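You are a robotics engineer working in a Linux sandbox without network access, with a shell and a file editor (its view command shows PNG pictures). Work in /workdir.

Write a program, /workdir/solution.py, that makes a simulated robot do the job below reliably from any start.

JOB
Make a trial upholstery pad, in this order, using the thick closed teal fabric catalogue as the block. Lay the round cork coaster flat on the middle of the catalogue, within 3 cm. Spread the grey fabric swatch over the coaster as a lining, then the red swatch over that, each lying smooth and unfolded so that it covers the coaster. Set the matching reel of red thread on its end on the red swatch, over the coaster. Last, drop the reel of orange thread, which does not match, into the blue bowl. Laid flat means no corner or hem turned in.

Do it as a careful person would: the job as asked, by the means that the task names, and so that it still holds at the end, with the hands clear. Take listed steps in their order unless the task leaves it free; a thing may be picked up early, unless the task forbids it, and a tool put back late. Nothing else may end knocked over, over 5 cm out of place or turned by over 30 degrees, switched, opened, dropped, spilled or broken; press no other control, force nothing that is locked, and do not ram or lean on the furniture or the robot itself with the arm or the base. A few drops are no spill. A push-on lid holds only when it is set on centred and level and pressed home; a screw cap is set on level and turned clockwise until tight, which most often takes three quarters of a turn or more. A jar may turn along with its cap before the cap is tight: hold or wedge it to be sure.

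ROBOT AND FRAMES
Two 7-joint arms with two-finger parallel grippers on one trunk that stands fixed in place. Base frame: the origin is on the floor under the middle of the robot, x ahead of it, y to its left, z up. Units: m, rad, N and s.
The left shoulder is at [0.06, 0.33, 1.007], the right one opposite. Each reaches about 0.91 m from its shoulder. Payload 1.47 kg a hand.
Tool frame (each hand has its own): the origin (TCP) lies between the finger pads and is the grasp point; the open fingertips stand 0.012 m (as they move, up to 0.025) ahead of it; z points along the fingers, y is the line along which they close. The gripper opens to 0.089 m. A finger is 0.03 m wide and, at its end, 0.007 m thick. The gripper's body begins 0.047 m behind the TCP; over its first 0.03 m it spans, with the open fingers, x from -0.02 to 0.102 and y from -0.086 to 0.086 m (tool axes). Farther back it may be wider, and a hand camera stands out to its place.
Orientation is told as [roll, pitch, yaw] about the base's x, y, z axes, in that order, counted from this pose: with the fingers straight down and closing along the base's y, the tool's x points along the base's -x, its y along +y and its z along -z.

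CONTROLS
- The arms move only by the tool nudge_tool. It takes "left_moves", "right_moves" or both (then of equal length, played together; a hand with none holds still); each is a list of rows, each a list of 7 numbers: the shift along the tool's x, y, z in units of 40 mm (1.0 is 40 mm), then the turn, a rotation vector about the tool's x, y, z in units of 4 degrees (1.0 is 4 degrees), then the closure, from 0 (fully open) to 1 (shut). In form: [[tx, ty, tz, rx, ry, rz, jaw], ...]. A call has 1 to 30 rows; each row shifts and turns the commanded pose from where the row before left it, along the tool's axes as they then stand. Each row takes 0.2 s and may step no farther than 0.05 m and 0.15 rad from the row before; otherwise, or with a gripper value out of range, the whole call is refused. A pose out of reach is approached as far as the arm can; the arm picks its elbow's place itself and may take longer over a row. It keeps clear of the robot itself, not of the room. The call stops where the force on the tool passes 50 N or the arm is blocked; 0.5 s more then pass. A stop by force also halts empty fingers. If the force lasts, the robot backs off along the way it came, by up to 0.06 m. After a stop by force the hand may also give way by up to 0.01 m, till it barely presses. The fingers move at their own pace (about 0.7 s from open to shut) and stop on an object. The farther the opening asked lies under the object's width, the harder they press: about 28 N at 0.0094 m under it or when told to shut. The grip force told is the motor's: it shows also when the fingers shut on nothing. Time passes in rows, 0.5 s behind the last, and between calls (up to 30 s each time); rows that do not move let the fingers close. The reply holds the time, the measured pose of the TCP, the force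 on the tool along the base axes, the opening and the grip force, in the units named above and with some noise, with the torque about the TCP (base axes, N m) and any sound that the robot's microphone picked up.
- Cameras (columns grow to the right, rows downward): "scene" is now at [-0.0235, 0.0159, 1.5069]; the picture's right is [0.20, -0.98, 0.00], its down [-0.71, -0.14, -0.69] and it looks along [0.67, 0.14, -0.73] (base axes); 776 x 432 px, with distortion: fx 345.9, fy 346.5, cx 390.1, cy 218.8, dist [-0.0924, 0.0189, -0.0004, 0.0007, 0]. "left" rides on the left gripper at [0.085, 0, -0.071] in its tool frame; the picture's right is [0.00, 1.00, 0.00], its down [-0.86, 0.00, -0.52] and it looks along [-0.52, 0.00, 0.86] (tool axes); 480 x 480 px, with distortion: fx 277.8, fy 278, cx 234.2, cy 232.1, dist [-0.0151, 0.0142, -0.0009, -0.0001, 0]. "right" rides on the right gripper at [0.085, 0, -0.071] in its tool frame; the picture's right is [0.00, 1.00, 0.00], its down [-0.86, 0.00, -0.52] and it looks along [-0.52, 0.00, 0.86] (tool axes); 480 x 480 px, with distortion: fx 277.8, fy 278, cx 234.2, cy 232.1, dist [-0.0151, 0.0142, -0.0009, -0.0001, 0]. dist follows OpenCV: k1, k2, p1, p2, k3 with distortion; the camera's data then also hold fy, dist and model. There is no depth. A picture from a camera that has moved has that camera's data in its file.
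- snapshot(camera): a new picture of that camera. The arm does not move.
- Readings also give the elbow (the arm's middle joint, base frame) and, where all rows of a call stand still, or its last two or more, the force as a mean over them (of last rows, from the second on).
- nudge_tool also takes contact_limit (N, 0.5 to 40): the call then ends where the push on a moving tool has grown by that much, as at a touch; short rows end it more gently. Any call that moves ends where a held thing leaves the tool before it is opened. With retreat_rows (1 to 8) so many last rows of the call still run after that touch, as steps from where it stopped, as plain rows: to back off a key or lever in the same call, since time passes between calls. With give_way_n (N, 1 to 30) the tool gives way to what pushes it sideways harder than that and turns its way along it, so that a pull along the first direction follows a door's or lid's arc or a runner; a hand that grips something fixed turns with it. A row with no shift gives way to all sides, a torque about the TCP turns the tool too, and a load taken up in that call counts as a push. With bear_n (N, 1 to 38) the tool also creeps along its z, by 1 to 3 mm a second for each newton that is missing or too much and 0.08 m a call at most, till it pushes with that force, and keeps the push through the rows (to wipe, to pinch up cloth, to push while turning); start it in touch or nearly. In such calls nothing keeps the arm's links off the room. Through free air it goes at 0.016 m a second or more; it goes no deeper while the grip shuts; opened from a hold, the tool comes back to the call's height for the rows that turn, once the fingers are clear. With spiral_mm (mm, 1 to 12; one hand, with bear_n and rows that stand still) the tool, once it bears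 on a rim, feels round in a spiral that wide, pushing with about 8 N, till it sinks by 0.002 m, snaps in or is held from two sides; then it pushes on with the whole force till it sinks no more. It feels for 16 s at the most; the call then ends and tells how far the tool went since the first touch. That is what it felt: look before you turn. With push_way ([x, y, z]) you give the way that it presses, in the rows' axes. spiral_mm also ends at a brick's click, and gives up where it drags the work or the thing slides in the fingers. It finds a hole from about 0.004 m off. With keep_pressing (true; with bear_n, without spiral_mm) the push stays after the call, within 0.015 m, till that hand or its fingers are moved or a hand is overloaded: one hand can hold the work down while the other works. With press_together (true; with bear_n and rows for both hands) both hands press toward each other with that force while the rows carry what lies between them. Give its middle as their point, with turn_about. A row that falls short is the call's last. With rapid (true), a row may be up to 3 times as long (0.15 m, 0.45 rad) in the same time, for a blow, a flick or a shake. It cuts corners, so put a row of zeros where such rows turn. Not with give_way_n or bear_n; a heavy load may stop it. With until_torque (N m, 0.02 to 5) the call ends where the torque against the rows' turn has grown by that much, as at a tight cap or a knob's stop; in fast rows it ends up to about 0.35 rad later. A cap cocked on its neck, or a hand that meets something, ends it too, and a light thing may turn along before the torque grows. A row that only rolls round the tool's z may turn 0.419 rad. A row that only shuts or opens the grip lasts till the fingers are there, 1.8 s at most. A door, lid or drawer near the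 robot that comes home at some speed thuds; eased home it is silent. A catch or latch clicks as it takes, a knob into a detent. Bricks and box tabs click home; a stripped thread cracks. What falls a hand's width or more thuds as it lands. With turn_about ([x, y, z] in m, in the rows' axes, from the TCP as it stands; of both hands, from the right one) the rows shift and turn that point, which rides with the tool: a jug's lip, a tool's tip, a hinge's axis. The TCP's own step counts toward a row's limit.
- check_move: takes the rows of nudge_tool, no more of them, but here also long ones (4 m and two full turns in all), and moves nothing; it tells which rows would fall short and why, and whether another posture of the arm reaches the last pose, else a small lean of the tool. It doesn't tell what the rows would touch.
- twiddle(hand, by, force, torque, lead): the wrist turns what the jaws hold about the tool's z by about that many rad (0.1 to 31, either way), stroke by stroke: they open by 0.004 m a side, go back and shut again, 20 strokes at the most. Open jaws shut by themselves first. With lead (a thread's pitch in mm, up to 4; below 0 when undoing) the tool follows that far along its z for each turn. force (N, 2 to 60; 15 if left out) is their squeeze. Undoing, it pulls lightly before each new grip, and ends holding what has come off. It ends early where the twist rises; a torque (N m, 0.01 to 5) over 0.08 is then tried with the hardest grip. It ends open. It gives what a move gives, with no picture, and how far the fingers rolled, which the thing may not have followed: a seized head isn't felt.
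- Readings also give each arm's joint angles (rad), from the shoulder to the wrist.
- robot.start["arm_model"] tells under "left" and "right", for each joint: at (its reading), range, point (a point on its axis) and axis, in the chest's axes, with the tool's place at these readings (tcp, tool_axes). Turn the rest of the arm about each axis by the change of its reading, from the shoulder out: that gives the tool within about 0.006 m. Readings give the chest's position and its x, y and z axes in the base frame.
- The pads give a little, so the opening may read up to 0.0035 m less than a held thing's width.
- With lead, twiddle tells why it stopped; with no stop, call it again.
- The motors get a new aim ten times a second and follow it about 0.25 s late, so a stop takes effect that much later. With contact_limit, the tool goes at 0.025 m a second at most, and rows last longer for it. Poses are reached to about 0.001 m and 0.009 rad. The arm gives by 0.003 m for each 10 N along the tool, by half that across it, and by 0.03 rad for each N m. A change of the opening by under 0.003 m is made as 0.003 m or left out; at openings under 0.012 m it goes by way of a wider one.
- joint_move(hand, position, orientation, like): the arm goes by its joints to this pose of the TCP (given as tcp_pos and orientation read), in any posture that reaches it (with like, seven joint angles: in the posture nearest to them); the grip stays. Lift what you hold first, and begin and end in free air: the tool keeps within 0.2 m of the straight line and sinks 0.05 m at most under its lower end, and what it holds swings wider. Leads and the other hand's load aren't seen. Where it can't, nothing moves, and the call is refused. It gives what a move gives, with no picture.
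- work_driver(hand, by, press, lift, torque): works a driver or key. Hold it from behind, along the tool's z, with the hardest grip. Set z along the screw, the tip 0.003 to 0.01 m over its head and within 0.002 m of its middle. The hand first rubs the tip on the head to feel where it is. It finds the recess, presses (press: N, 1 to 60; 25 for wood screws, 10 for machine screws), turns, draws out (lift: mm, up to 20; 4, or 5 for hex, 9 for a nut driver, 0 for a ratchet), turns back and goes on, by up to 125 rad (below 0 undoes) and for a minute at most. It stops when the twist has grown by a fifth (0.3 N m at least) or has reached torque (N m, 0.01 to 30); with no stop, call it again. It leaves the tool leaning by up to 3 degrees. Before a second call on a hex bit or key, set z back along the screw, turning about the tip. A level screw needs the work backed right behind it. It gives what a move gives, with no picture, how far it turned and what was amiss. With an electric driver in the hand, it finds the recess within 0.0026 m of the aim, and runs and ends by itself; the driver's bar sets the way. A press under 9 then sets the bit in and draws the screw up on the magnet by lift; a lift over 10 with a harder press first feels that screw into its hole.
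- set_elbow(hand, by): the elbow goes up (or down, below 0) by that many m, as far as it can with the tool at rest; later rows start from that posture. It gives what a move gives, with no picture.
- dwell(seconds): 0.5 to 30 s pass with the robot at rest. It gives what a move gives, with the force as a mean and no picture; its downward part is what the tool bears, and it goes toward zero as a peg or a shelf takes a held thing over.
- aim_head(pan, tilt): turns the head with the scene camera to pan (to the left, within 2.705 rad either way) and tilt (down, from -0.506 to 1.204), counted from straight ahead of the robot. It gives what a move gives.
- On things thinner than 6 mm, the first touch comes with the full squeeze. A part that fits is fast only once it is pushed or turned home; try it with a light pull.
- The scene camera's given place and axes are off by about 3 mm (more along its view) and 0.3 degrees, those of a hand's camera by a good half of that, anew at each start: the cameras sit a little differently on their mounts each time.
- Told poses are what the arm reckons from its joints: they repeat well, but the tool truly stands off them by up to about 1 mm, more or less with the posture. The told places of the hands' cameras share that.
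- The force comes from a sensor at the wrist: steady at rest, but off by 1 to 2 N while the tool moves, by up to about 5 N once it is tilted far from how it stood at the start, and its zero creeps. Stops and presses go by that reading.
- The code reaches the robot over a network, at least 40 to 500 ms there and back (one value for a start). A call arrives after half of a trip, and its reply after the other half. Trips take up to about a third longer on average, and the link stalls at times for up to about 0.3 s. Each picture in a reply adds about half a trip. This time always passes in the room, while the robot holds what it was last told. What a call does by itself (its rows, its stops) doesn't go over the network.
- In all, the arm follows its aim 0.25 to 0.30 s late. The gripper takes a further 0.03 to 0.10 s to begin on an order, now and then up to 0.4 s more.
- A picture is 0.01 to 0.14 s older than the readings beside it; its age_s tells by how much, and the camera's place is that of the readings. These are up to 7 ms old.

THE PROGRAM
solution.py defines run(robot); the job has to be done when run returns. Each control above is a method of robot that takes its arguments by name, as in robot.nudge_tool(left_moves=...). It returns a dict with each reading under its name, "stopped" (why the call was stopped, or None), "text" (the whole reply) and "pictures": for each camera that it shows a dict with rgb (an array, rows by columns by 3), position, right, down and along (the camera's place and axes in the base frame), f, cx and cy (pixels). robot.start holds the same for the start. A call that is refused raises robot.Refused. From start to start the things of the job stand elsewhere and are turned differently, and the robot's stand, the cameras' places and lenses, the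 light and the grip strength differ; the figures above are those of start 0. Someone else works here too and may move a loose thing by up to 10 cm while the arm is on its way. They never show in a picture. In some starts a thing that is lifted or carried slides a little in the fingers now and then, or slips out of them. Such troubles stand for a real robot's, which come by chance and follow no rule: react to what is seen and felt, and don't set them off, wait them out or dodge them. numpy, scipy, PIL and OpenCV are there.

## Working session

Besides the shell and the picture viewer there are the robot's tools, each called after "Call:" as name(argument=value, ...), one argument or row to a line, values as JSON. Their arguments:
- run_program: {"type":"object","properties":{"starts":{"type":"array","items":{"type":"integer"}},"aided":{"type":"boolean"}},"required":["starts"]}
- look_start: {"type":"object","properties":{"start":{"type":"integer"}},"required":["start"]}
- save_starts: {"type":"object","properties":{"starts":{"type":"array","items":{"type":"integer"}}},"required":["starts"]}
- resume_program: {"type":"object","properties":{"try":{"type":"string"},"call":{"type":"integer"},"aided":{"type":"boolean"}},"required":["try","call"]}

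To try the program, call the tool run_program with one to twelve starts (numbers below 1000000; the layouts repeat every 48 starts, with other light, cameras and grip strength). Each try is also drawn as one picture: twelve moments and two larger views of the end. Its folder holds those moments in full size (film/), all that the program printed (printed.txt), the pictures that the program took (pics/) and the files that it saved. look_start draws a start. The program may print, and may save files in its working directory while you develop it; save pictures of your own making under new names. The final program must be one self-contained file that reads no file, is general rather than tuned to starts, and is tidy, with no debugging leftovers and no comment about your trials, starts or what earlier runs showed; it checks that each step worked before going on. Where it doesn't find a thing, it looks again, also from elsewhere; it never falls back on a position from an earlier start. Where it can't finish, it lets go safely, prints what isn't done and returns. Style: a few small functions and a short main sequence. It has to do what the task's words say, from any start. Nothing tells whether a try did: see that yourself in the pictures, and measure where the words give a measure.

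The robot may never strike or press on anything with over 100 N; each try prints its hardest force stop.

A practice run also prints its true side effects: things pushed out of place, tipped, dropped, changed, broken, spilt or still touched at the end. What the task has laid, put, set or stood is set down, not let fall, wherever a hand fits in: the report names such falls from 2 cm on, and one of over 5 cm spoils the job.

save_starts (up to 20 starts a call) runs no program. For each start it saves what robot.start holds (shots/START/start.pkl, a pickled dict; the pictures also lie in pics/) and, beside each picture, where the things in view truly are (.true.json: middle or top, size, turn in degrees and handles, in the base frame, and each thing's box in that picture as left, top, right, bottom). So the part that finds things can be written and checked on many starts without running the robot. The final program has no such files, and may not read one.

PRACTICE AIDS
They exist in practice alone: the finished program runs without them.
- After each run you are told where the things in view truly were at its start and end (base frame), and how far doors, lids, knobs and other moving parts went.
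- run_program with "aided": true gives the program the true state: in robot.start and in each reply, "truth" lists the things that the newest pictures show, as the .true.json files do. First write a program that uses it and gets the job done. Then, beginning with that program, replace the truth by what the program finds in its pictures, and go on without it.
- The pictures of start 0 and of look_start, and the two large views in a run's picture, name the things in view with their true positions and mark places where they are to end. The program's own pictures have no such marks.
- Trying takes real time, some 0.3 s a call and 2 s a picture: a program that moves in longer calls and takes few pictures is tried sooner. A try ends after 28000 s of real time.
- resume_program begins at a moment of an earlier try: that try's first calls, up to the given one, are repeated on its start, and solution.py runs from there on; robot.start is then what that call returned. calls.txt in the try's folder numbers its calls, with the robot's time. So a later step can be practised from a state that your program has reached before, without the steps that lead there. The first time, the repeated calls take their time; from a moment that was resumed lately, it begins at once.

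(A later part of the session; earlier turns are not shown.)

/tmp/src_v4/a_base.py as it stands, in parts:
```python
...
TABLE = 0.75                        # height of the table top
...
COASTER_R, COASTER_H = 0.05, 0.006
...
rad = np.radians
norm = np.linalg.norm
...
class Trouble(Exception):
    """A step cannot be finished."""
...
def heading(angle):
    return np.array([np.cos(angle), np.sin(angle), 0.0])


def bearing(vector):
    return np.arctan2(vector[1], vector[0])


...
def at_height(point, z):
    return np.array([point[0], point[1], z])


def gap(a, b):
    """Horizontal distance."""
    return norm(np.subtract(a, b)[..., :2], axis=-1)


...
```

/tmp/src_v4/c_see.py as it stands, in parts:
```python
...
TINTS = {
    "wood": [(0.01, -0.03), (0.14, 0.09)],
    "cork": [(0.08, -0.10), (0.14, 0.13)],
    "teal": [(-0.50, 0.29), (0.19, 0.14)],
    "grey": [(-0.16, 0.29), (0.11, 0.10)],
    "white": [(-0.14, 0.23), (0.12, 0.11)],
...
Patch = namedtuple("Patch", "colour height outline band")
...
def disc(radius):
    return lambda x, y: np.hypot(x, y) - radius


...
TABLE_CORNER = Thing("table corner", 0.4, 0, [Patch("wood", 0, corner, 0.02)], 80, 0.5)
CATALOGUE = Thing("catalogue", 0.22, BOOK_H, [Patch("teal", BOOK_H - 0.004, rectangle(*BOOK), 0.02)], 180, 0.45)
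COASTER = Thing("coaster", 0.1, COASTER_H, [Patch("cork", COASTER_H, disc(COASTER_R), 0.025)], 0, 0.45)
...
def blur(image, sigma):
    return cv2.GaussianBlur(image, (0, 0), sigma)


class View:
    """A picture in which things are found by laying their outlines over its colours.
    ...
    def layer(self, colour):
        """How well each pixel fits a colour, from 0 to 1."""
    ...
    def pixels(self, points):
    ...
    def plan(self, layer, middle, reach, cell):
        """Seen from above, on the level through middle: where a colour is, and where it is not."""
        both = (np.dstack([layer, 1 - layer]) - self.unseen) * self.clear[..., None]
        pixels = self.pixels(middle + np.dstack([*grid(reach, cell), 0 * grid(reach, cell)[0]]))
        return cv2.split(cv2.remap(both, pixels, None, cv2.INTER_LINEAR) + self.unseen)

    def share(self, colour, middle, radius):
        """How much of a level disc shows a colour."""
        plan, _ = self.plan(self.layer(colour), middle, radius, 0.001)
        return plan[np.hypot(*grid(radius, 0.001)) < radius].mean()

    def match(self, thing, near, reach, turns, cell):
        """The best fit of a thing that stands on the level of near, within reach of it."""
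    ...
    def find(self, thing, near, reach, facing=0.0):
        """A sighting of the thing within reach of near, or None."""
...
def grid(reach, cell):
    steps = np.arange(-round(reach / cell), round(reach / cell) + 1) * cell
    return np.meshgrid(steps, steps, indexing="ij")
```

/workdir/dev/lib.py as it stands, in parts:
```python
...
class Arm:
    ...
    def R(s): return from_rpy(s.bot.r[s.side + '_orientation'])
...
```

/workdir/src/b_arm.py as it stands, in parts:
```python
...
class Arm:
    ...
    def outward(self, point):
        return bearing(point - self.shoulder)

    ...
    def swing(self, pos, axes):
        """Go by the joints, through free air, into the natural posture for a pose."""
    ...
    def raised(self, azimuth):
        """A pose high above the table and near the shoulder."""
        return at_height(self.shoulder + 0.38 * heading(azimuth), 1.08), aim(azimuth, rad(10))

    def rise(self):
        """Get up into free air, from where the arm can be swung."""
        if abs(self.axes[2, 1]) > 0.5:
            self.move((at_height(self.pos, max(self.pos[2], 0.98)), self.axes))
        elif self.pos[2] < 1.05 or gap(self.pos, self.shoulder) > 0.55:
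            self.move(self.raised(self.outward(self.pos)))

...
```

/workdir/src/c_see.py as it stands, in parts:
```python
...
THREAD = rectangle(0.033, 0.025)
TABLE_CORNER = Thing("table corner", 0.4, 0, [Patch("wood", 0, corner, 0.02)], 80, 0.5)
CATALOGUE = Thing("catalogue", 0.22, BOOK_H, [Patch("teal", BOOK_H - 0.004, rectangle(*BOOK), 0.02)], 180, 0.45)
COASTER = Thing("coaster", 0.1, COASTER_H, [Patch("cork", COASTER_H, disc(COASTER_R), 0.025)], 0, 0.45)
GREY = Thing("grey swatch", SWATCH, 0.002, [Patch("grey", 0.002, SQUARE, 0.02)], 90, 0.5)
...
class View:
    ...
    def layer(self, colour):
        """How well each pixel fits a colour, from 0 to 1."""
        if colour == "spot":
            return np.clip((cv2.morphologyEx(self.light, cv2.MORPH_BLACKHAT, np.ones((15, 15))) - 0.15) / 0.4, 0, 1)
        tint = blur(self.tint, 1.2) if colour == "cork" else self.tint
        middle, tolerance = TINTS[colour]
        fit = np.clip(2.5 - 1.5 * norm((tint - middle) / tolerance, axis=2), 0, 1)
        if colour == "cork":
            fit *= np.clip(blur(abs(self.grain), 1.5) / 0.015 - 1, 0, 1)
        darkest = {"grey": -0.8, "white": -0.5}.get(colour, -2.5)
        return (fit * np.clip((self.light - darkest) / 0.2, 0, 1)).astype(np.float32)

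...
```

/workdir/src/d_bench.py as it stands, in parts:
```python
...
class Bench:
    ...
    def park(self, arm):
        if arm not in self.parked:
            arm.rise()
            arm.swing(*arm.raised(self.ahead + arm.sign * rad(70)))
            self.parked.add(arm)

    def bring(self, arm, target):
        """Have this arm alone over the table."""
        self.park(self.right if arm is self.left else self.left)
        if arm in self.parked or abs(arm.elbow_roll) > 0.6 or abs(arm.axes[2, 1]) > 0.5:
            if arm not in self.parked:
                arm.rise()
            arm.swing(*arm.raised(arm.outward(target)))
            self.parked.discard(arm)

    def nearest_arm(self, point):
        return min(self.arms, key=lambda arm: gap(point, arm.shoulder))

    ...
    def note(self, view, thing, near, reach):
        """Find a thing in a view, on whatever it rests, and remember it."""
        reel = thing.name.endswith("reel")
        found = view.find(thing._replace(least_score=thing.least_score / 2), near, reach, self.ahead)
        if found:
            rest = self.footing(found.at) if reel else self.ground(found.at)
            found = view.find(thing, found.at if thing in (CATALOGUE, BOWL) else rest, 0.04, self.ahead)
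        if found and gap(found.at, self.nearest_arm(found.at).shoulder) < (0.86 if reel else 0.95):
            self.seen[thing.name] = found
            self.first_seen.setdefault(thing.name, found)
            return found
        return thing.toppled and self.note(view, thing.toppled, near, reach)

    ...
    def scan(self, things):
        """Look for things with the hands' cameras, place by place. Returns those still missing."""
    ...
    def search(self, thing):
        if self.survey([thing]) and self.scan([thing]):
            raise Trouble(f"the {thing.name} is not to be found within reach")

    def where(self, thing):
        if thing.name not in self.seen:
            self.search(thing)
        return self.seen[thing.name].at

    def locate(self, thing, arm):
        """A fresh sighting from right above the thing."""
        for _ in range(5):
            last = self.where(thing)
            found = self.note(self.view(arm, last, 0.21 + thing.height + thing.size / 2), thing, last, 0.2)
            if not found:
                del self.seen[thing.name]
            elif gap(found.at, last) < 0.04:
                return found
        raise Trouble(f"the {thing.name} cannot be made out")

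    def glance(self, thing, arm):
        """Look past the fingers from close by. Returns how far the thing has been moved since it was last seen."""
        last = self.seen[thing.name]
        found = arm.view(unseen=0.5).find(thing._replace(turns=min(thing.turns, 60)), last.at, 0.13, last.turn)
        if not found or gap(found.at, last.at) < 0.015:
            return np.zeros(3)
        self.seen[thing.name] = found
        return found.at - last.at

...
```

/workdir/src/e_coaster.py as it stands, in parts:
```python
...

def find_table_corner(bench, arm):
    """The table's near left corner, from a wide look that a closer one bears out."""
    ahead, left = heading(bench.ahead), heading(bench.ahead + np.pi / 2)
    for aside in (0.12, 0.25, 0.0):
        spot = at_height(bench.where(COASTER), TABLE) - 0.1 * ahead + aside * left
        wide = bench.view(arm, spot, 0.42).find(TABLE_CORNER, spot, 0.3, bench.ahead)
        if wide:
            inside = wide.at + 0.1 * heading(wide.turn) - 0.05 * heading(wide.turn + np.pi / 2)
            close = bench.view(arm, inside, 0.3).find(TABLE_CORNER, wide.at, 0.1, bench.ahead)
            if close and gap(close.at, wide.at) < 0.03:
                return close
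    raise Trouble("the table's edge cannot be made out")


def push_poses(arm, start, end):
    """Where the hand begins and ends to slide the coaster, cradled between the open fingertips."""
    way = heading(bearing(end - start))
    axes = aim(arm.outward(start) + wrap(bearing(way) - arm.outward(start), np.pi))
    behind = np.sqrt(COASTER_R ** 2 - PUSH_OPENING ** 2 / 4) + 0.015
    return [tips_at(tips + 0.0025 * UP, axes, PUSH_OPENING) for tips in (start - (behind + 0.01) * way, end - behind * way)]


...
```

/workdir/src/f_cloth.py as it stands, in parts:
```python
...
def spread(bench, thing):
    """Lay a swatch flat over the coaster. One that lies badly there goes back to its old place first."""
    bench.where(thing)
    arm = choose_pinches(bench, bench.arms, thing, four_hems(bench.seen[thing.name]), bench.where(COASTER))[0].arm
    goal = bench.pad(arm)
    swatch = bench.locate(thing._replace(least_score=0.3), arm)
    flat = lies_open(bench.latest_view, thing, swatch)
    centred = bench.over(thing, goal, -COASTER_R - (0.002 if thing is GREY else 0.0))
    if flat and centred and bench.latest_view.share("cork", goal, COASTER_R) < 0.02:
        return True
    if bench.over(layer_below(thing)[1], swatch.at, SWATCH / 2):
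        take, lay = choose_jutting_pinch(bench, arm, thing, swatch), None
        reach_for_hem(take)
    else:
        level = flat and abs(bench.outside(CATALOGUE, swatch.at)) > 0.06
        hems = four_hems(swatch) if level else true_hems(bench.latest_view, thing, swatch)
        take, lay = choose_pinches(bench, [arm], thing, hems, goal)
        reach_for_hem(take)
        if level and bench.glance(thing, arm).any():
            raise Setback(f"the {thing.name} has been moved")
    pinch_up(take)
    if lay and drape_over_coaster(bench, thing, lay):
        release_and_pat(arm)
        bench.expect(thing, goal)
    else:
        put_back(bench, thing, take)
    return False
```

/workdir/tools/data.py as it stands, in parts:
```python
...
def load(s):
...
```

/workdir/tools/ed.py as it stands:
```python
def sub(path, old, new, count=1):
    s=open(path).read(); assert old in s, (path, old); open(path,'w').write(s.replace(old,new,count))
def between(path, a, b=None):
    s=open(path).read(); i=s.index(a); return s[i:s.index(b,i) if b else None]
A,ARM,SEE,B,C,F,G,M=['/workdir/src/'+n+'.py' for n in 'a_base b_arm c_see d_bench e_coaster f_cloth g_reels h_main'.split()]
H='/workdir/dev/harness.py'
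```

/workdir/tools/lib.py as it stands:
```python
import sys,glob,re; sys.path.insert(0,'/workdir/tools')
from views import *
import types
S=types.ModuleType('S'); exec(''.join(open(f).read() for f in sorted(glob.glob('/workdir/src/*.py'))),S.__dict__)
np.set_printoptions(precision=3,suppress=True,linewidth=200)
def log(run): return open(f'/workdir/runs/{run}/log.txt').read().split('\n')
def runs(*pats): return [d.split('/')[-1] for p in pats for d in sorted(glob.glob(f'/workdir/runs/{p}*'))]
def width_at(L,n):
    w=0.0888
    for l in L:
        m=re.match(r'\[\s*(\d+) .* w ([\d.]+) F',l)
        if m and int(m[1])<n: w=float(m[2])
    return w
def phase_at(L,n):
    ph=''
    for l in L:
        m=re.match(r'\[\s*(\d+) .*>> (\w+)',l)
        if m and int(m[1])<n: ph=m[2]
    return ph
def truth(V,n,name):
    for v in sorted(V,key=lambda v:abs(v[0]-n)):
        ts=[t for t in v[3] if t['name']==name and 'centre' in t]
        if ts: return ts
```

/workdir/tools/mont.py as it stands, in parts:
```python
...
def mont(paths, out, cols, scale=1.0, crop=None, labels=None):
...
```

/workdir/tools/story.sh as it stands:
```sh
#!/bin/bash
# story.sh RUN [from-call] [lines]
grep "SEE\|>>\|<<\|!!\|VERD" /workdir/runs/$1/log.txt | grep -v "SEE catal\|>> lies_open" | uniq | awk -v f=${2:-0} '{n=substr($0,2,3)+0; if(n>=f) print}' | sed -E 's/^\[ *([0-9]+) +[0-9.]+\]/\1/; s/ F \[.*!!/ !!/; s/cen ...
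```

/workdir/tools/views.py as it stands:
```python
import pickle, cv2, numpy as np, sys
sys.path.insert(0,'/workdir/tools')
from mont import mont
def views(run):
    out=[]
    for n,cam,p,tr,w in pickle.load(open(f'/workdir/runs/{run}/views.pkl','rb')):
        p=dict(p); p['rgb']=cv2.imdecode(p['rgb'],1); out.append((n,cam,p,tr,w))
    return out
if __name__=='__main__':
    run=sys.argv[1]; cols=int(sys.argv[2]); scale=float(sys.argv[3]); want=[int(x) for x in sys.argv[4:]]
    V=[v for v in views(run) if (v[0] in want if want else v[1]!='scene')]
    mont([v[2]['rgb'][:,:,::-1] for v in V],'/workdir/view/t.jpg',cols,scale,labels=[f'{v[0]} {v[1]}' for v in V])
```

View /workdir/view/t.jpg

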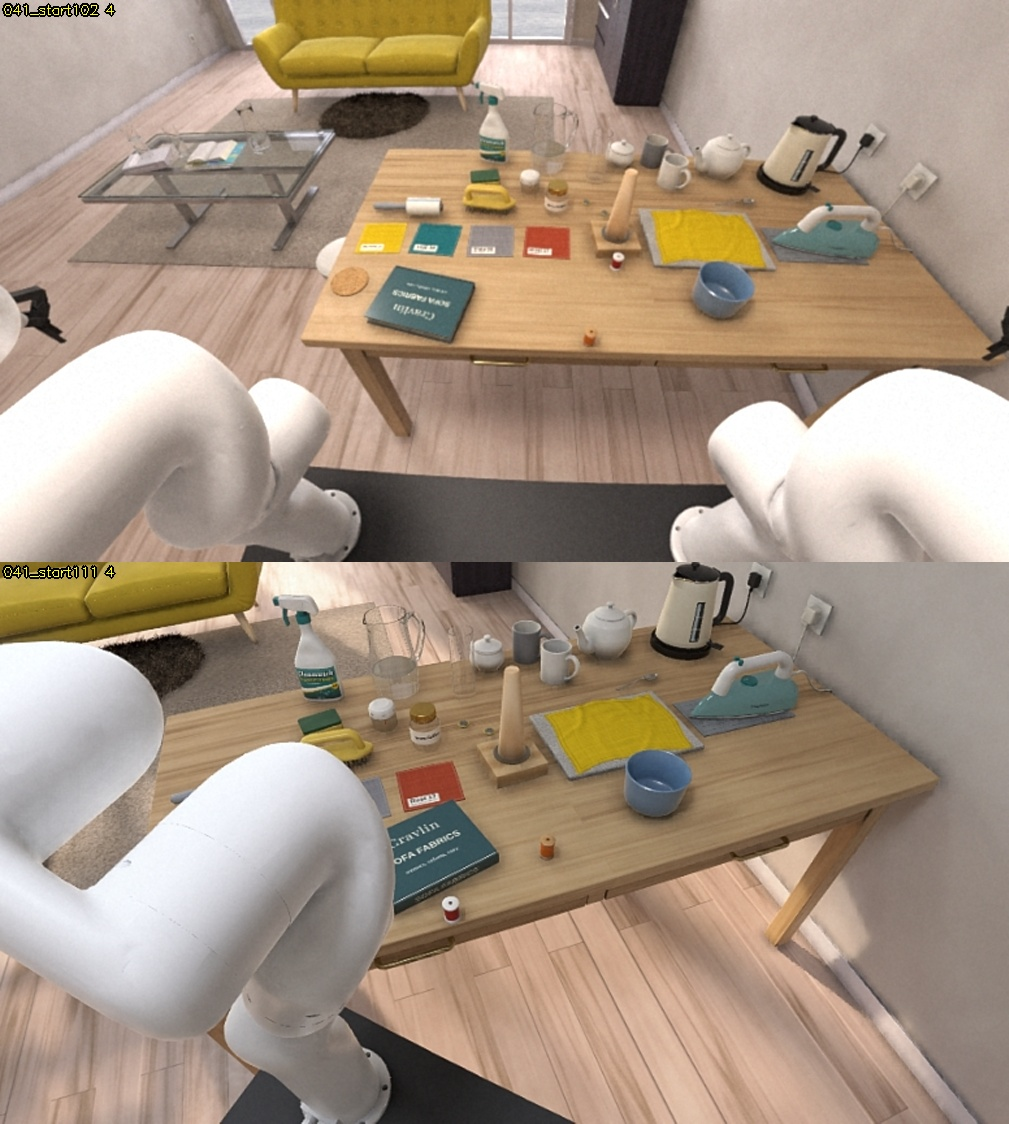

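```bash
cd /workdir && cp -r src /tmp/src_v5 && cat > /tmp/g1.py <<'P'
import sys; sys.path.insert(0,'/workdir/tools')
from lib import *
import cv2, pickle, json
from multiprocessing import Pool
def load_shot(n):
    st=pickle.load(open(f'/workdir/shots/{n}/start.pkl','rb'))
    return st
def one(run):
    out=[]
    try: V=views(run)
    except Exception: return out
    got=set()
    for n,cam,p,tr,w in V[:8]:
        c=[t for t in tr if t['name']=='coaster' and 'centre' in t]
        if not c: continue
        c=np.array(c[0]['centre']); d=np.linalg.norm(c-p['position'])
        kind=(cam=='scene', d>0.37)
        if kind in got or d<0.22: continue
        view=S.View(p,w if cam!='scene' else None)
        px=view.pixels(c[None,None])[0,0]
        if not(20<px[0]<p['rgb'].shape[1]-20 and 20<px[1]<p['rgb'].shape[0]-20) or view.clear[int(px[1]),int(px[0])]<1: continue
        got.add(kind)
        g=S.blur(abs(view.grain),1.5)
        wood=view.layer('wood')>0.9
        pl,_=view.plan(g,c+0.003*S.UP,0.035,0.002); x,y=S.grid(0.035,0.002); pl=pl[np.hypot(x,y)<0.035]
        out.append((kind,run,d,np.median(g[wood]),np.percentile(g[wood],25),np.percentile(g[wood],80),np.percentile(pl,20),np.median(pl)))
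    return out
seen={}
for r in runs('023','025','027','028','029','036','041'): seen[r.split('_')[1]]=r
with Pool(2) as p: R=sum(p.map(one,list(seen.values())),[])
pickle.dump(R,open('/tmp/g1.pkl','wb'))
for kind in sorted({r[0] for r in R}):
    A=np.array([r[2:] for r in R if r[0]==kind]); names=[r[1] for r in R if r[0]==kind]
    print(kind,len(A)); o=np.argsort(A[:,1])
    for i in list(o[:4])+list(o[len(o)//2:len(o)//2+2])+list(o[-7:]): print('  ',names[i],np.round(A[i,0],2),np.round(A[i,1:]*1000,1))
    print('  lowest cork',np.sort(A[:,5])[:6]*1000,'ratio',np.sort(A[:,5]/A[:,1])[:8])
P
python3 /tmp/g1.py
```

```text
(False, np.False_) 37
   028_start32 0.31 [ 4.3  3.2  8.4 36.9 50.2]
   036_start8 0.33 [ 4.5  3.3  9.1 29.5 41.2]
   036_start40 0.34 [ 4.9  3.8  8.4 43.6 57.3]
   023_start31 0.26 [ 4.9  3.7  8.3 43.4 58. ]
   025_start11 0.31 [ 6.8  5.5 10.5 65.2 87. ]
   041_start105 0.34 [ 7.1  6.   9.9 38.8 51.6]
   041_start100 0.3 [ 8.8  7.3 15.8 33.8 45.8]
   029_start37 0.33 [ 9.1  7.7 12.7 40.1 52.9]
   036_start24 0.3 [ 9.9  8.6 13.1 31.5 40.6]
   029_start46 0.35 [10.4  8.9 13.7 48.6 63.7]
   041_start109 0.3 [11.4  9.8 15.4 41.6 54.4]
   023_start4 0.3 [11.6  9.8 17.4 61.8 82. ]
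   023_start6 0.31 [12.4 10.3 27.1 36.3 47.7]
  lowest cork [37.326 40.109 40.625 41.17  41.398 42.094] ratio [3.849 4.086 4.665 4.761 4.934 5.18  5.604 5.834]
(False, np.True_) 40
   036_start40 0.44 [ 5.5  4.3  9.8 40.2 53.4]
   029_start36 0.44 [ 5.7  4.5  9.6 52.  66.2]
   041_start107 0.45 [ 5.8  4.5 11.2 28.3 36. ]
   036_start41 0.44 [ 5.9  4.4 10.4 45.3 57.3]
   028_start29 0.42 [ 8.   6.2 15.4 54.1 68.1]
   041_start105 0.43 [ 8.1  6.7 11.6 39.8 52.2]
   041_start111 0.43 [10.2  8.3 15.5 70.5 89.2]
   036_start38 0.46 [10.6  8.6 15.9 35.2 54.4]
   029_start46 0.45 [10.7  9.1 15.  48.7 60.9]
   036_start24 0.45 [11.2  9.6 14.7 29.5 35.8]
   023_start4 0.43 [11.3  9.7 15.3 59.1 80.4]
   023_start6 0.47 [11.4  9.7 15.2 33.9 42.1]
   041_start109 0.44 [11.6  9.8 17.5 39.4 48.6]
  lowest cork [31.936 35.188 35.837 36.01  37.555 38.049] ratio [3.211 3.706 3.827 4.184 4.313 4.9   4.944 4.952]
(True, np.True_) 40
   023_start4 1.03 [18.5 10.9 45.2 25.3 28.7]
   036_start9 0.95 [18.9 11.5 42.4 26.3 30.2]
   027_start16 1.01 [20.1 11.1 50.6 30.8 35.8]
   028_start30 0.99 [20.3 12.9 47.1 26.4 31.1]
   041_start103 1.06 [24.5 13.9 55.6 32.2 38.4]
   025_start11 1.09 [24.6 16.3 49.8 27.6 32.7]
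   036_start40 1.02 [28.1 15.6 63.7 43.9 50.3]
   023_start31 1.02 [28.3 16.1 67.6 45.9 52.8]
   041_start104 1.13 [28.4 18.  61.4 45.5 51.4]
   036_start8 1.14 [28.7 16.8 67.1 44.7 51.5]
   041_start101 1.05 [28.9 18.1 63.8 38.9 45.1]
   036_start24 0.98 [29.4 18.7 66.8 48.7 55.7]
   036_start38 0.99 [32.5 20.2 71.6 50.9 57.1]
  lowest cork [12.994 21.919 28.703 29.267 29.618 30.237] ratio [0.512 1.    1.247 1.332 1.417 1.445 1.502 1.51 ]
```

```bash
cd /workdir && cat > /tmp/mk.py <<'P'
import sys; sys.path.insert(0,'/workdir/tools')
from lib import *
import pickle, json
D=[]
seen={}
for r in runs('023','025','027','028','029','036','041'): seen[r.split('_')[1]]=r
for run in seen.values():
    try: V=views(run)
    except Exception: continue
    if V[0][1]!='scene': continue
    L=log(run); m=re.search(r'\] (-?\d+) ',[l for l in L if 'SEE coaster' in l][0]); ahead=np.radians(float(m[1]))
    T=[t for t in V[0][3]]
    c0=[t for v in V for t in v[3] if t['name']=='coaster' and 'centre' in t]
    for n,cam,p,tr,w in V[:6]:
        c=[t for t in tr if t['name']=='coaster' and 'centre' in t]
        if p['position'][2]<1.0: continue
        D.append(dict(name=f'{run}:{n}',cam=cam,p=p,w=w if cam!='scene' else None,ahead=ahead,truth=tr,coaster=np.array((c or c0)[0]['centre']),shown=bool(c)))
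for n in list(range(48))+list(range(1000,1020)):
    st=pickle.load(open(f'/workdir/shots/{n}/start.pkl','rb')); tr=json.load(open(f'/workdir/shots/{n}/pics/000_scene.true.json'))
    if isinstance(tr,dict): tr=tr.get('things',tr)
    c=[t for t in tr if t['name']=='coaster' and 'centre' in t]
    D.append(dict(name=f'shot{n}',cam='scene',p=st['pictures']['scene'],w=None,ahead=st['head pan, tilt'][0],truth=tr,coaster=np.array(c[0]['centre']) if c else None,shown=bool(c)))
pickle.dump(D,open('/tmp/D.pkl','wb')); print(len(D),sum(d['cam']=='scene' for d in D), sum(d['shown'] for d in D))
print(D[-1]['truth'][0])
P
python3 /tmp/mk.py
```

```text
298 109 295
{'name': 'coaster', 'centre': [0.66, 0.389, 0.753], 'size': [0.1, 0.1, 0.006], 'yaw': 88.0, 'tilt': 0, 'foot_top_z': [0.75, 0.756], 'box': [216, 256, 255, 287]}
```

```bash
cd /workdir && cat > /tmp/g2.py <<'P'
import sys; sys.path.insert(0,'/workdir/tools')
from lib import *
import cv2, pickle
from multiprocessing import Pool
cv2.setNumThreads(1)
D=pickle.load(open('/tmp/D.pkl','rb'))
def variants(view,p):
    tint=S.blur(view.tint,1.2); mid,tol=S.TINTS['cork']
    fit=np.clip(2.5-1.5*np.linalg.norm((tint-mid)/tol,axis=2),0,1)
    g=S.blur(abs(view.grain),1.5)
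    gx=cv2.Sobel(view.grain,cv2.CV_32F,1,0,ksize=1); gy=cv2.Sobel(view.grain,cv2.CV_32F,0,1,ksize=1)
    a,b,c=S.blur(gx*gx,1.5),S.blur(gx*gy,1.5),S.blur(gy*gy,1.5)
    e=np.sqrt(np.maximum((a+c)/2-np.sqrt(((a-c)/2)**2+b*b),0))
    m=fit>0.5
    n=np.percentile(g[m],25) if m.sum()>100 else 0.01; ne=np.percentile(e[m],30) if m.sum()>100 else 0.01
    out={'old':fit*np.clip(g/0.015-1,0,1),'rel':fit*np.clip((g-n-0.006)/0.012,0,1),'rel2':fit*np.clip((g-1.4*n-0.003)/0.01,0,1),
         'eig':fit*np.clip((e-ne-0.004)/0.012,0,1),'eig2':fit*np.clip((e-1.4*ne-0.002)/0.01,0,1),'eig3':fit*np.clip((e-1.3*ne-0.006)/0.01,0,1)}
    return {k:v.astype(np.float32) for k,v in out.items()}
def one(d):
    if d['coaster'] is None: return None
    view=S.View(d['p'],d['w']); c=d['coaster']; foot=S.at_height(c,c[2]-0.003)
    px=view.pixels(c[None,None])[0,0]; H,W=view.light.shape
    inview=25<px[0]<W-25 and 25<px[1]<H-25 and view.clear[int(px[1]),int(px[0])]>0
    T=S.COASTER._replace(least_score=0); res={}
    near=S.at_height(0.6*S.heading(d['ahead']),0.75) if d['cam']=='scene' else S.at_height(np.array(d['p']['position'])+0.3*np.array(d['p']['along']),0.75)
    for k,L in variants(view,d['p']).items():
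        view.layer=lambda colour,L=L:L
        t=view.match(T,foot,0.01,[0],0.00125).score if inview else np.nan
        clear=view.clear.copy()
        r=int(d['p']['f']*0.06/np.linalg.norm(c-d['p']['position'])); cv2.circle(view.clear,(int(px[0]),int(px[1])),r,0,-1)
        f=view.find(T,near,0.7 if d['cam']=='scene' else 0.35)
        view.clear=clear
        res[k]=(t,f.score,*f.at[:2])
    return d['name'],d['cam']=='scene',res
with Pool(2) as p: R=[r for r in p.map(one,D) if r]
pickle.dump(R,open('/tmp/g2.pkl','wb'))
for scene in True,False:
    print('scene' if scene else 'hand')
    for k in R[0][2]:
        A=np.array([r[2][k] for r in R if r[1]==scene]); ok=~np.isnan(A[:,0])
        print(f'{k:5s} true pct2,5,10,25,50',np.percentile(A[ok,0],[2,5,10,25,50]),'false 50,90,97,100',np.percentile(A[:,1],[50,90,97,100]),'beaten',int((A[ok,1]>A[ok,0]).sum()),'of',ok.sum())
P
time python3 /tmp/g2.py
```

```text
scene
old   true pct2,5,10,25,50 [0.51  0.549 0.582 0.625 0.689] false 50,90,97,100 [0.537 0.594 0.616 0.639] beaten 10 of 109
rel   true pct2,5,10,25,50 [0.47  0.584 0.619 0.657 0.717] false 50,90,97,100 [0.53  0.594 0.616 0.654] beaten 5 of 109
rel2  true pct2,5,10,25,50 [0.447 0.562 0.611 0.666 0.718] false 50,90,97,100 [0.531 0.592 0.62  0.654] beaten 5 of 109
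eig   true pct2,5,10,25,50 [0.556 0.58  0.598 0.667 0.74 ] false 50,90,97,100 [0.531 0.582 0.596 0.636] beaten 4 of 109
eig2  true pct2,5,10,25,50 [0.568 0.592 0.628 0.683 0.749] false 50,90,97,100 [0.517 0.588 0.602 0.629] beaten 3 of 109
eig3  true pct2,5,10,25,50 [0.561 0.608 0.65  0.705 0.772] false 50,90,97,100 [0.513 0.583 0.596 0.609] beaten 2 of 109
hand
old   true pct2,5,10,25,50 [0.426 0.586 0.71  0.839 0.885] false 50,90,97,100 [0.157 0.227 0.302 0.409] beaten 1 of 133
rel   true pct2,5,10,25,50 [0.42  0.595 0.7   0.825 0.867] false 50,90,97,100 [0.174 0.247 0.32  0.401] beaten 1 of 133
rel2  true pct2,5,10,25,50 [0.413 0.589 0.692 0.804 0.847] false 50,90,97,100 [0.18  0.254 0.328 0.394] beaten 1 of 133
eig   true pct2,5,10,25,50 [0.428 0.606 0.715 0.82  0.852] false 50,90,97,100 [0.146 0.22  0.265 0.405] beaten 1 of 133
eig2  true pct2,5,10,25,50 [0.428 0.606 0.716 0.83  0.863] false 50,90,97,100 [0.142 0.213 0.251 0.35 ] beaten 1 of 133
eig3  true pct2,5,10,25,50 [0.427 0.606 0.727 0.848 0.884] false 50,90,97,100 [0.129 0.197 0.243 0.302] beaten 1 of 133
real	2m13.910s
user	3m46.844s
sys	0m12.385s
```

```bash
cd /workdir && grep -l REFUSED runs/*/log.txt; for f in $(grep -l REFUSED runs/0[2-4]*/log.txt); do grep -B4 -A3 -m1 REFUSED $f | cut -c1-260; echo; done; grep -h "SEE table corner" runs/0[2-4]*/log.txt | awk '{for(i=1;i<=NF;i++) if($i=="corner") print $(i+1)}' | sort -n | awk '{a[NR]=$1} END{print NR; for(i=1;i<=NR;i+=int(NR/40)) printf "%s ",a[i]}'
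```

```text
runs/027_start24/log.txt
runs/041_start102/log.txt
[192  359.3]   nudge r [ 0.481 -0.063  0.821] w 0.0277 F [-0.4 -0.6  1.1] q [-1.8 -0.5  2.6  2.  -0.4  0.9 -1. ] el 1.25 {'contact_limit': 2.0} 
[193  360.8]   nudge r [ 0.481 -0.062  0.82 ] w 0.0508 F [0. 0. 0.] q [-1.8 -0.5  2.6  2.  -0.4  0.9 -1. ] el 1.25  
[194  362.9]   nudge r [ 0.481 -0.063  0.94 ] w 0.0889 F [ 0.1 -0.3 -0.1] q [-1.8 -0.3  2.5  1.9 -0.5  1.2 -1.1] el 1.28  
[195  366.6]   nudge r [ 0.38  -0.127  1.079] w 0.0889 F [0.8 0.4 0.3] q [-1.9  0.6  2.7  2.2 -0.3  1.3  0.3] el 1.28  
[196  366.6] REFUSED joint_move it found no way there; nothing moved
[197  367.9]   nudge r [ 0.381 -0.127  1.079] w 0.0889 F [0.6 0.5 0.3] q [-1.9  0.6  2.7  2.2 -0.3  1.3  0.3] el 1.28  
[198  370.1]   nudge r [ 0.38  -0.127  1.2  ] w 0.0889 F [0.4 0.4 0.2] q [-1.9  0.5  2.7  1.8 -0.2  1.6  0.2] el 1.29  
[199  374.2]   joint r [ 0.387 -0.137  1.08 ] w 0.0889 F [0.4 0.3 0.4] q [ 0.5 -0.5 -0.   2.2 -0.   1.2  0. ] el 1.29  

[ 18   40.0]   joint l [0.295 0.031 1.08 ] w 0.0887 F [-0.1  0.3 -0.2] q [ 0.9 -0.5  0.   2.2  0.   1.2 -0. ] el 1.29  
[ 19   42.4]   nudge l [ 0.391 -0.09   0.914] w 0.0887 F [-0.7  1.   0.3] q [ 0.9  0.   0.   2.3 -0.   0.3  0. ] el 1.3  
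[ 20   42.4] SEE coaster 0.13 NO [ 0.469 -0.12   0.75 ] 2 err [-154. -571.] centre=[0.623, 0.451, 0.753] tilt=0
[ 21   45.3]   nudge l [0.294 0.032 1.079] w 0.0887 F [-0.4  0.5  0.1] q [ 0.9 -0.5  0.   2.2  0.   1.2 -0. ] el 1.29  
[ 22   45.3] REFUSED joint_move it found no way there; nothing moved
[ 23   47.0]   nudge l [0.294 0.032 1.079] w 0.0887 F [-0.2  0.5  0. ] q [ 0.9 -0.5  0.   2.2  0.   1.2 -0. ] el 1.29  
[ 24   49.4]   nudge l [0.295 0.032 1.2  ] w 0.0887 F [-0.2  0.3  0.2] q [ 0.9 -0.4  0.   1.8  0.   1.6 -0. ] el 1.3  
[ 25   52.2]   nudge l [0.471 0.26  1.003] w 0.0887 F [0.  0.9 0. ] q [ 0.5 -0.4 -0.3  2.4 -0.2  0.8  0.1] el 1.29  

136
0.51 0.55 0.59 0.61 0.62 0.63 0.70 0.71 0.75 0.79 0.82 0.84 0.85 0.86 0.87 0.87 0.87 0.88 0.88 0.89 0.90 0.90 0.90 0.91 0.91 0.91 0.92 0.92 0.92 0.94 0.95 0.95 0.95 0.95 0.95 0.96 0.96 0.96 0.96 0.96 0.96 0.96 0.96 0.96 0.96 0.97 
```

```bash
cd /workdir && tools/story.sh 041_start102 0 22; tools/story.sh 041_start111 0 22; python3 - <<'P'
import sys; sys.path.insert(0,'/workdir/tools')
from lib import *
for r in runs('02','03','04'):
    try: L=[l for l in log(r) if 'SEE table corner' in l]
    except Exception: continue
    s=[float(l.split('corner ')[1].split()[0]) for l in L]
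    if len(s)>2 or (s and (s[-1]<0.85 or s[0]<0.62)): print(r,s,[l.split('ok')[-1].split('NO')[-1] for l in L][-2:])
P
```

```text
4 SEE coaster 0.52 ok [ 0.454 -0.172  0.75 ] 2 err [-169. -623.] [0.623, 0.451, 0.753] tilt=0
4 SEE grey swatch 0.88 ok [0.804 0.086 0.75 ] 1 err [ 8. -3.] [0.796, 0.089, 0.751] o1.0 t0.752
4 SEE red swatch 0.68 ok [ 0.803 -0.074  0.75 ] -3 err [ 7. -3.] [0.796, -0.071, 0.751] o1.0 t0.752
4 SEE red reel 0.43 ok [ 0.712 -0.257  0.75 ] 2 err [ 8. -4.] [0.704, -0.253, 0.771] tilt=0
4 SEE orange reel 0.47 ok [ 0.469 -0.161  0.75 ] 2 err [ 5. -3.] [0.464, -0.158, 0.771] tilt=0
4 SEE orange reel 0.46 ok [ 0.463 -0.159  0.758] 2 err [-1. -1.] [0.464, -0.158, 0.771] tilt=0
4 SEE bowl 0.86 ok [ 0.596 -0.49   0.75 ] 2 err [ 4. -3.] [0.592, -0.487, 0.793] tilt=0
4 >> persist coaster
9 SEE table corner 0.70 ok [0.441 0.16  0.75 ] -7 
11 SEE table corner 0.75 ok [0.442 0.138 0.75 ] -1 
13 SEE coaster 0.14 NO [ 0.469 -0.119  0.75 ] 2 err [-154. -570.] [0.623, 0.451, 0.753] tilt=0
17 SEE coaster 0.53 ok [ 0.455 -0.172  0.75 ] 2 err [-168. -623.] [0.623, 0.451, 0.753] tilt=0
20 SEE coaster 0.13 NO [ 0.469 -0.12   0.75 ] 2 err [-154. -571.] [0.623, 0.451, 0.753] tilt=0
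28 SEE coaster 0.24 ok [0.399 0.14  0.75 ] 2 err [-224. -311.] [0.623, 0.451, 0.753] tilt=0
28 SEE coaster 0.24 NO [0.399 0.14  0.75 ] 2 err [-224. -311.] [0.623, 0.451, 0.753] tilt=0
32 SEE coaster 0.54 ok [ 0.455 -0.167  0.75 ] 2 err [-168. -618.] [0.623, 0.451, 0.753] tilt=0
35 SEE coaster 0.13 NO [ 0.469 -0.121  0.75 ] 2 err [-154. -572.] [0.623, 0.451, 0.753] tilt=0
39 SEE coaster 0.53 ok [ 0.455 -0.168  0.75 ] 2 err [-168. -619.] [0.623, 0.451, 0.753] tilt=0
42 SEE coaster 0.13 NO [ 0.471 -0.119  0.75 ] 2 err [-152. -570.] [0.623, 0.451, 0.753] tilt=0
46 SEE coaster 0.53 ok [ 0.455 -0.167  0.75 ] 2 err [-168. -618.] [0.623, 0.451, 0.753] tilt=0
49 SEE coaster 0.13 NO [ 0.471 -0.119  0.75 ] 2 err [-152. -570.] [0.623, 0.451, 0.753] tilt=0
53 SEE coaster 0.53 ok [ 0.454 -0.17   0.75 ] 2 err [-169. -621.] [0.623, 0.451, 0.753] tilt=0
4 SEE coaster 0.49 ok [ 0.949 -0.297  0.75 ] 26 err [ 669. -862.] [0.28, 0.565, 0.753] tilt=0
4 SEE grey swatch 0.53 ok [1.179 0.051 0.75 ] 44 err [ 531. -497.] [0.648, 0.548, 0.751] o1.0 t0.752
4 SEE red swatch 0.71 ok [0.65  0.547 0.75 ] 43 err [ 2. -1.] [0.648, 0.548, 0.751] o1.0 t0.752
4 SEE red reel 0.38 ok [0.381 0.337 0.75 ] 26 err [4. 0.] [0.377, 0.337, 0.771] tilt=0
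4 SEE orange reel 0.76 ok [0.581 0.245 0.75 ] 26 err [ 3. -1.] [0.578, 0.246, 0.771] tilt=0
4 SEE bowl 0.84 ok [0.804 0.107 0.75 ] 26 err [-3. -0.] [0.807, 0.107, 0.793] tilt=0
7 SEE grey swatch 0.50 ok [0.058 0.326 0.75 ] 38 err [-477. -336.] [0.535, 0.662, 0.751] o1.0 t0.752
7 >> persist coaster
11 SEE table corner 0.55 ok [ 0.817 -0.213  0.75 ] 61 
13 SEE table corner 0.51 ok [ 0.882 -0.188  0.75 ] 46 
15 SEE table corner 0.53 ok [ 0.786 -0.149  0.75 ] 56 
19 SEE table corner 0.59 ok [ 0.741 -0.054  0.75 ] 48 
21 SEE table corner 0.58 ok [ 0.856 -0.279  0.75 ] 66 
22   nudge l [ 0.785 -0.131  0.956] w 0.0888 !! left hand out of reach, approached as far as the arm can: row 5 (row 5: the arm is stre
23 SEE table corner 0.51 ok [ 0.93  -0.237  0.75 ] 46 
23 << RAISED persist Trouble("the table's edge cannot be made out")
27 VERDICT BAD coaster 223 | reel 248 tilt 0 | bowl 268 | setbacks 1 slips 0 drapes 0 pinches 0
023_start1 [0.61, 0.95] [' [0.39 0.52 0.75] 1 ', ' [0.394 0.521 0.75 ] -0 ']
034_start38 [0.6, 0.61] [' [ 0.44  -0.064  0.75 ] -0 ', ' [ 0.442 -0.053  0.75 ] -0 ']
035_start38 [0.6, 0.62] [' [ 0.44  -0.064  0.75 ] -0 ', ' [ 0.44  -0.056  0.75 ] -0 ']
036_start1 [0.61, 0.95] [' [0.39 0.52 0.75] 1 ', ' [0.394 0.521 0.75 ] -0 ']
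041_start102 [0.7, 0.75] [' [0.441 0.16  0.75 ] -7 ', ' [0.442 0.138 0.75 ] -1 ']
041_start105 [0.58, 0.95] [' [0.389 0.522 0.75 ] 0 ', ' [0.392 0.523 0.75 ] -1 ']
041_start108 [0.92, 0.79] [' [0.489 0.475 0.75 ] -0 ', ' [0.492 0.471 0.75 ] -0 ']
041_start111 [0.55, 0.51, 0.53, 0.59, 0.58, 0.51] [' [ 0.856 -0.279  0.75 ] 66 ', ' [ 0.93  -0.237  0.75 ] 46 ']
```

```bash
cd /workdir && python3 - <<'P'
import sys; sys.path.insert(0,'tools')
from ed import *
sub(SEE,'''            fit *= np.clip(blur(abs(self.grain), 1.5) / 0.015 - 1, 0, 1)
''','''            speckle = np.sqrt(abs(cv2.cornerMinEigenVal(self.grain, 5, ksize=1)))
            fit *= np.clip((speckle - 1.3 * np.percentile(speckle, 25) - 0.006) / 0.01, 0, 1)
''')
sub(SEE,'disc(COASTER_R), 0.025)], 0, 0.45)','disc(COASTER_R), 0.025)], 0, 0.55)')
sub(SEE,'[Patch("wood", 0, corner, 0.02)], 80, 0.5)','[Patch("wood", 0, corner, 0.02)], 80, 0.5)')
sub(ARM,'''    def rise(self):''','''    def swing_round(self, azimuth):
        """Go to a raised pose, in arcs that are short enough for the joints to find a way."""
        start = self.outward(self.pos)
        for way in np.linspace(start, azimuth, int(abs(azimuth - start) / rad(100)) + 2)[1:]:
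            self.swing(*self.raised(way))

    def rise(self):''')
sub(B,'arm.swing(*arm.raised(self.ahead + arm.sign * rad(70)))','arm.swing_round(self.ahead + arm.sign * rad(70))')
sub(B,'arm.swing(*arm.raised(arm.outward(target)))','arm.swing_round(arm.outward(target))')
sub(B,'''        if found and gap(found.at, self.nearest_arm(found.at).shoulder) < (0.86 if reel else 0.95):
            self.seen[thing.name] = found
            self.first_seen.setdefault(thing.name, found)
''','''        if found and 0.2 < gap(found.at, self.nearest_arm(found.at).shoulder) < (0.86 if reel else 0.95):
            self.seen[thing.name] = found
''')
sub(B,between(B,'    def locate(','    def glance('),'''    def locate(self, thing, arm):
        """A fresh sighting from right above the thing. If the head is misled twice, the hands' cameras search."""
        for attempt in range(6):
            last = self.where(thing)
            found = self.note(self.view(arm, last, 0.21 + thing.height + thing.size / 2), thing, last, 0.2)
            if found and gap(found.at, last) < 0.04:
                self.first_seen.setdefault(thing.name, found)
                return found
            if not found:
                del self.seen[thing.name]
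                if attempt % 2:
                    self.scan([thing])
        raise Trouble(f"the {thing.name} cannot be made out")

''')
sub(C,between(C,'def find_table_corner','def push_poses'),'''def find_table_corner(bench, arm):
    """The table's near left corner, from a wide look that a closer one bears out."""
    ahead, left = heading(bench.ahead), heading(bench.ahead + np.pi / 2)
    on_table = np.array([at_height(bench.locate(COASTER, arm).at, TABLE), bench.where(CATALOGUE)])
    for aside in (0.12, 0.25, 0.0, 0.4):
        spot = on_table[0] - 0.1 * ahead + aside * left
        wide = bench.view(arm, spot, 0.42).find(TABLE_CORNER, spot, 0.3, bench.ahead)
        if wide and ((on_table - wide.at) @ heading(wide.turn + np.pi / 2) < 0).all():
            inside = wide.at + 0.1 * heading(wide.turn) - 0.05 * heading(wide.turn + np.pi / 2)
            close = bench.view(arm, inside, 0.3).find(TABLE_CORNER._replace(least_score=0.65), wide.at, 0.1, bench.ahead)
            if close and gap(close.at, wide.at) < 0.03:
                return close
    raise Trouble("the table's edge cannot be made out")


''')
sub(F,'''    swatch = bench.locate(thing._replace(least_score=0.3), arm)
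''','''    handled = thing.name in bench.first_seen
    swatch = bench.locate(thing._replace(least_score=0.3) if handled else thing, arm)
''')
P
cat > /tmp/g3.py <<'P'
import sys; sys.path.insert(0,'/workdir/tools')
from lib import *
import cv2, pickle
from multiprocessing import Pool
cv2.setNumThreads(1)
D=pickle.load(open('/tmp/D.pkl','rb'))
def one(d):
    if d['coaster'] is None: return None
    view=S.View(d['p'],d['w']); c=d['coaster']; foot=S.at_height(c,c[2]-0.003)
    px=view.pixels(c[None,None])[0,0]; H,W=view.light.shape
    inview=25<px[0]<W-25 and 25<px[1]<H-25 and view.clear[int(px[1]),int(px[0])]>0
    T=S.COASTER._replace(least_score=0)
    near=S.at_height(0.6*S.heading(d['ahead']),0.75) if d['cam']=='scene' else S.at_height(np.array(d['p']['position'])+0.3*np.array(d['p']['along']),0.75)
    t=view.match(T,foot,0.01,[0],0.00125) if inview else None
    r=int(d['p']['f']*0.06/np.linalg.norm(c-d['p']['position'])); cv2.circle(view.clear,(int(px[0]),int(px[1])),r,0,-1)
    f=view.find(T,near,0.7 if d['cam']=='scene' else 0.35)
    return d['name'],d['cam']=='scene',(t.score if t else np.nan,f.score,*f.at[:2],S.gap(t.at,c) if t else np.nan)
with Pool(2) as p: R=[r for r in p.map(one,D) if r]
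for scene in True,False:
    A=np.array([r[2] for r in R if r[1]==scene]); ok=~np.isnan(A[:,0]); N=[r[0] for r in R if r[1]==scene]
    print(f'true pct2,5,10,25,50',np.percentile(A[ok,0],[2,5,10,25,50]),'false 50,90,97,100',np.percentile(A[:,1],[50,90,97,100]),'beaten',int((A[ok,1]>A[ok,0]).sum()),'of',ok.sum(),'err',np.percentile(A[ok,4],[50,90,100]))
    for i in np.argsort(A[:,0])[:7]: print('  low',N[i],A[i])
    for i in np.argsort(-A[:,1])[:5]: print('  false',N[i],A[i])
P
python3 /tmp/g3.py
```

```text
true pct2,5,10,25,50 [0.599 0.629 0.657 0.702 0.777] false 50,90,97,100 [0.518 0.579 0.593 0.606] beaten 2 of 109 err [0.007 0.01  0.014]
  low 041_start111:4 [0.    0.518 0.997 0.654 0.014]
  low shot15 [0.    0.562 1.013 0.655 0.01 ]
  low shot11 [ 0.597  0.496  0.794 -0.289  0.01 ]
  low shot1003 [0.607 0.579 0.848 0.161 0.006]
  low shot10 [ 0.617  0.559  1.175 -0.237  0.01 ]
  low shot21 [ 0.624  0.521  0.822 -0.236  0.008]
  low shot1015 [ 0.636  0.523  1.062 -0.034  0.01 ]
  false 029_start45:4 [ 0.82   0.606  1.073 -0.293  0.002]
  false 025_start12:5 [ 0.752  0.596  1.159 -0.299  0.01 ]
  false shot36 [ 0.808  0.596  0.713 -0.151  0.007]
  false 029_start37:4 [ 0.818  0.594  1.116 -0.254  0.01 ]
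  false shot12 [ 0.754  0.591  1.162 -0.302  0.01 ]
true pct2,5,10,25,50 [0.425 0.605 0.737 0.871 0.905] false 50,90,97,100 [0.114 0.183 0.236 0.317] beaten 1 of 133 err [0.003 0.007 0.01 ]
  low 036_start41:20 [0.017 0.155 0.459 0.157 0.01 ]
  low 036_start38:7 [ 0.34   0.102  0.552 -0.073  0.01 ]
  low 028_start30:19 [ 0.351  0.17   0.425 -0.082  0.009]
  low 041_start106:12 [0.466 0.222 0.706 0.29  0.009]
  low 036_start8:11 [0.571 0.134 0.7   0.432 0.008]
  low 029_start42:7 [ 0.592  0.153  0.619 -0.308  0.007]
  low 041_start104:11 [0.603 0.143 0.699 0.432 0.008]
  false 036_start22:15 [   nan  0.317  0.723 -0.258    nan]
  false 029_start46:13 [0.776 0.297 0.641 0.271 0.008]
  false 027_start27:11 [0.862 0.26  0.632 0.321 0.004]
  false 041_start111:11 [   nan  0.245  0.811 -0.174    nan]
  false 023_start6:11 [0.803 0.244 0.622 0.444 0.006]
```

```bash
cd /workdir && python3 - <<'P'
import sys; sys.path.insert(0,'tools')
from ed import *
sub(SEE,'disc(COASTER_R), 0.025)], 0, 0.55)','disc(COASTER_R), 0.025)], 0, 0.6)')
P
cat > /tmp/g4.py <<'P'
import sys; sys.path.insert(0,'/workdir/tools')
from lib import *
import cv2, pickle
for run in runs('037','038','039','040','041'):
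    try: V=views(run); L=log(run)
    except Exception: continue
    out=[]
    for n,cam,p,tr,w in V[:14]:
        if cam=='scene' or phase_at(L,n)!='push_coaster' or p['position'][2]>0.9: continue
        c=[t for t in tr if t['name']=='coaster']
        if not c: out.append('none'); continue
        c=np.array(c[0]['centre']); view=S.View(p,w)
        R=np.array([p['right'],p['down'],p['along']]); y=R[0]
        tool_z=np.array([0,0,-1.]); x=np.cross(y,tool_z); tcp=np.array(p['position'])-0.085*x+0.071*tool_z
        way=S.heading(S.bearing(c-tcp)); 
        sh=[view.share('cork',c+0.003*S.UP-0.028*way+a*y,0.008) for a in(-0.02,0.02)]
        wood=[view.share('cork',c+0.003*S.UP+0.075*S.heading(a),0.008) for a in np.arange(0,6.3,0.5)]
        out.append(f'{n}: gap {S.gap(c,tcp):.3f} cork {np.round(sh,2)} wood {max(wood):.2f}')
    print(run,out)
P
python3 /tmp/g4.py
```

```text
037_start12 ['18: gap 0.054 cork [1.   0.99] wood 0.32']
037_start22 ['33: gap 0.057 cork [0.97 0.88] wood 0.03']
037_start3 ['17: gap 0.054 cork [1.   0.99] wood 0.28']
037_start30 ['17: gap 0.055 cork [0.91 0.97] wood 0.00']
037_start41 ['17: gap 0.057 cork [1. 1.] wood 0.63']
037_start45 ['17: gap 0.056 cork [1. 1.] wood 0.93']
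037_start8 ['17: gap 0.055 cork [0.99 0.97] wood 0.45']
037_start9 ['17: gap 0.054 cork [0.93 0.89] wood 0.09']
038_start22 []
039_start22 []
040_start22 []
041_start100 ['17: gap 0.057 cork [0.97 0.99] wood 0.36']
041_start101 ['17: gap 0.056 cork [0.98 1.  ] wood 0.74']
041_start102 []
041_start103 ['17: gap 0.104 cork [1. 1.] wood 0.18', '29: gap 0.056 cork [1. 1.] wood 0.37', '42: gap 0.055 cork [1. 1.] wood 0.49']
041_start104 ['17: gap 0.055 cork [0.98 0.96] wood 0.54']
041_start105 ['17: gap 0.057 cork [0.8  0.76] wood 0.00']
041_start106 ['18: gap 0.056 cork [1. 1.] wood 0.28']
041_start107 ['17: gap 0.055 cork [0.99 1.  ] wood 0.81', '30: gap 0.055 cork [0.98 1.  ] wood 0.84', '41: gap 0.056 cork [0.99 1.  ] wood 0.85']
041_start108 ['17: gap 0.088 cork [1.   0.55] wood 0.40', '29: gap 0.054 cork [0.9  0.92] wood 0.00']
041_start109 ['17: gap 0.054 cork [0.99 0.98] wood 0.41']
041_start110 ['17: gap 0.056 cork [0.91 0.8 ] wood 0.00']
041_start111 []
```

```bash
cd /workdir && cat > /tmp/g5.py <<'P'
import sys; sys.path.insert(0,'/workdir/tools')
from lib import *
import cv2
ims=[]
for run,n in ('037_start45',17),('041_start107',17),('041_start105',17),('041_start101',17):
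    v=[v for v in views(run) if v[0]==n][0]; view=S.View(v[2],v[4])
    tint=S.blur(view.tint,1.2); mid,tol=S.TINTS['cork']
    fit=np.clip(2.5-1.5*np.linalg.norm((tint-mid)/tol,axis=2),0,1)
    old=fit*np.clip(S.blur(abs(view.grain),1.5)/0.015-1,0,1)
    sp=np.sqrt(abs(cv2.cornerMinEigenVal(view.grain,5,ksize=1))); print(run,np.percentile(sp,[10,25,50,75]))
    g=lambda a: cv2.cvtColor(np.uint8(255*a),cv2.COLOR_GRAY2BGR)
    ims+=[v[2]['rgb'][:,:,::-1],g(old),g(view.layer('cork'))]
mont(ims,'/workdir/view/t.jpg',6,0.55)
P
python3 /tmp/g5.py
```

```text
037_start45 [0.005 0.005 0.007 0.013]
041_start107 [0.005 0.006 0.008 0.027]
041_start105 [0.01  0.013 0.02  0.038]
041_start101 [0.01  0.012 0.015 0.025]
```

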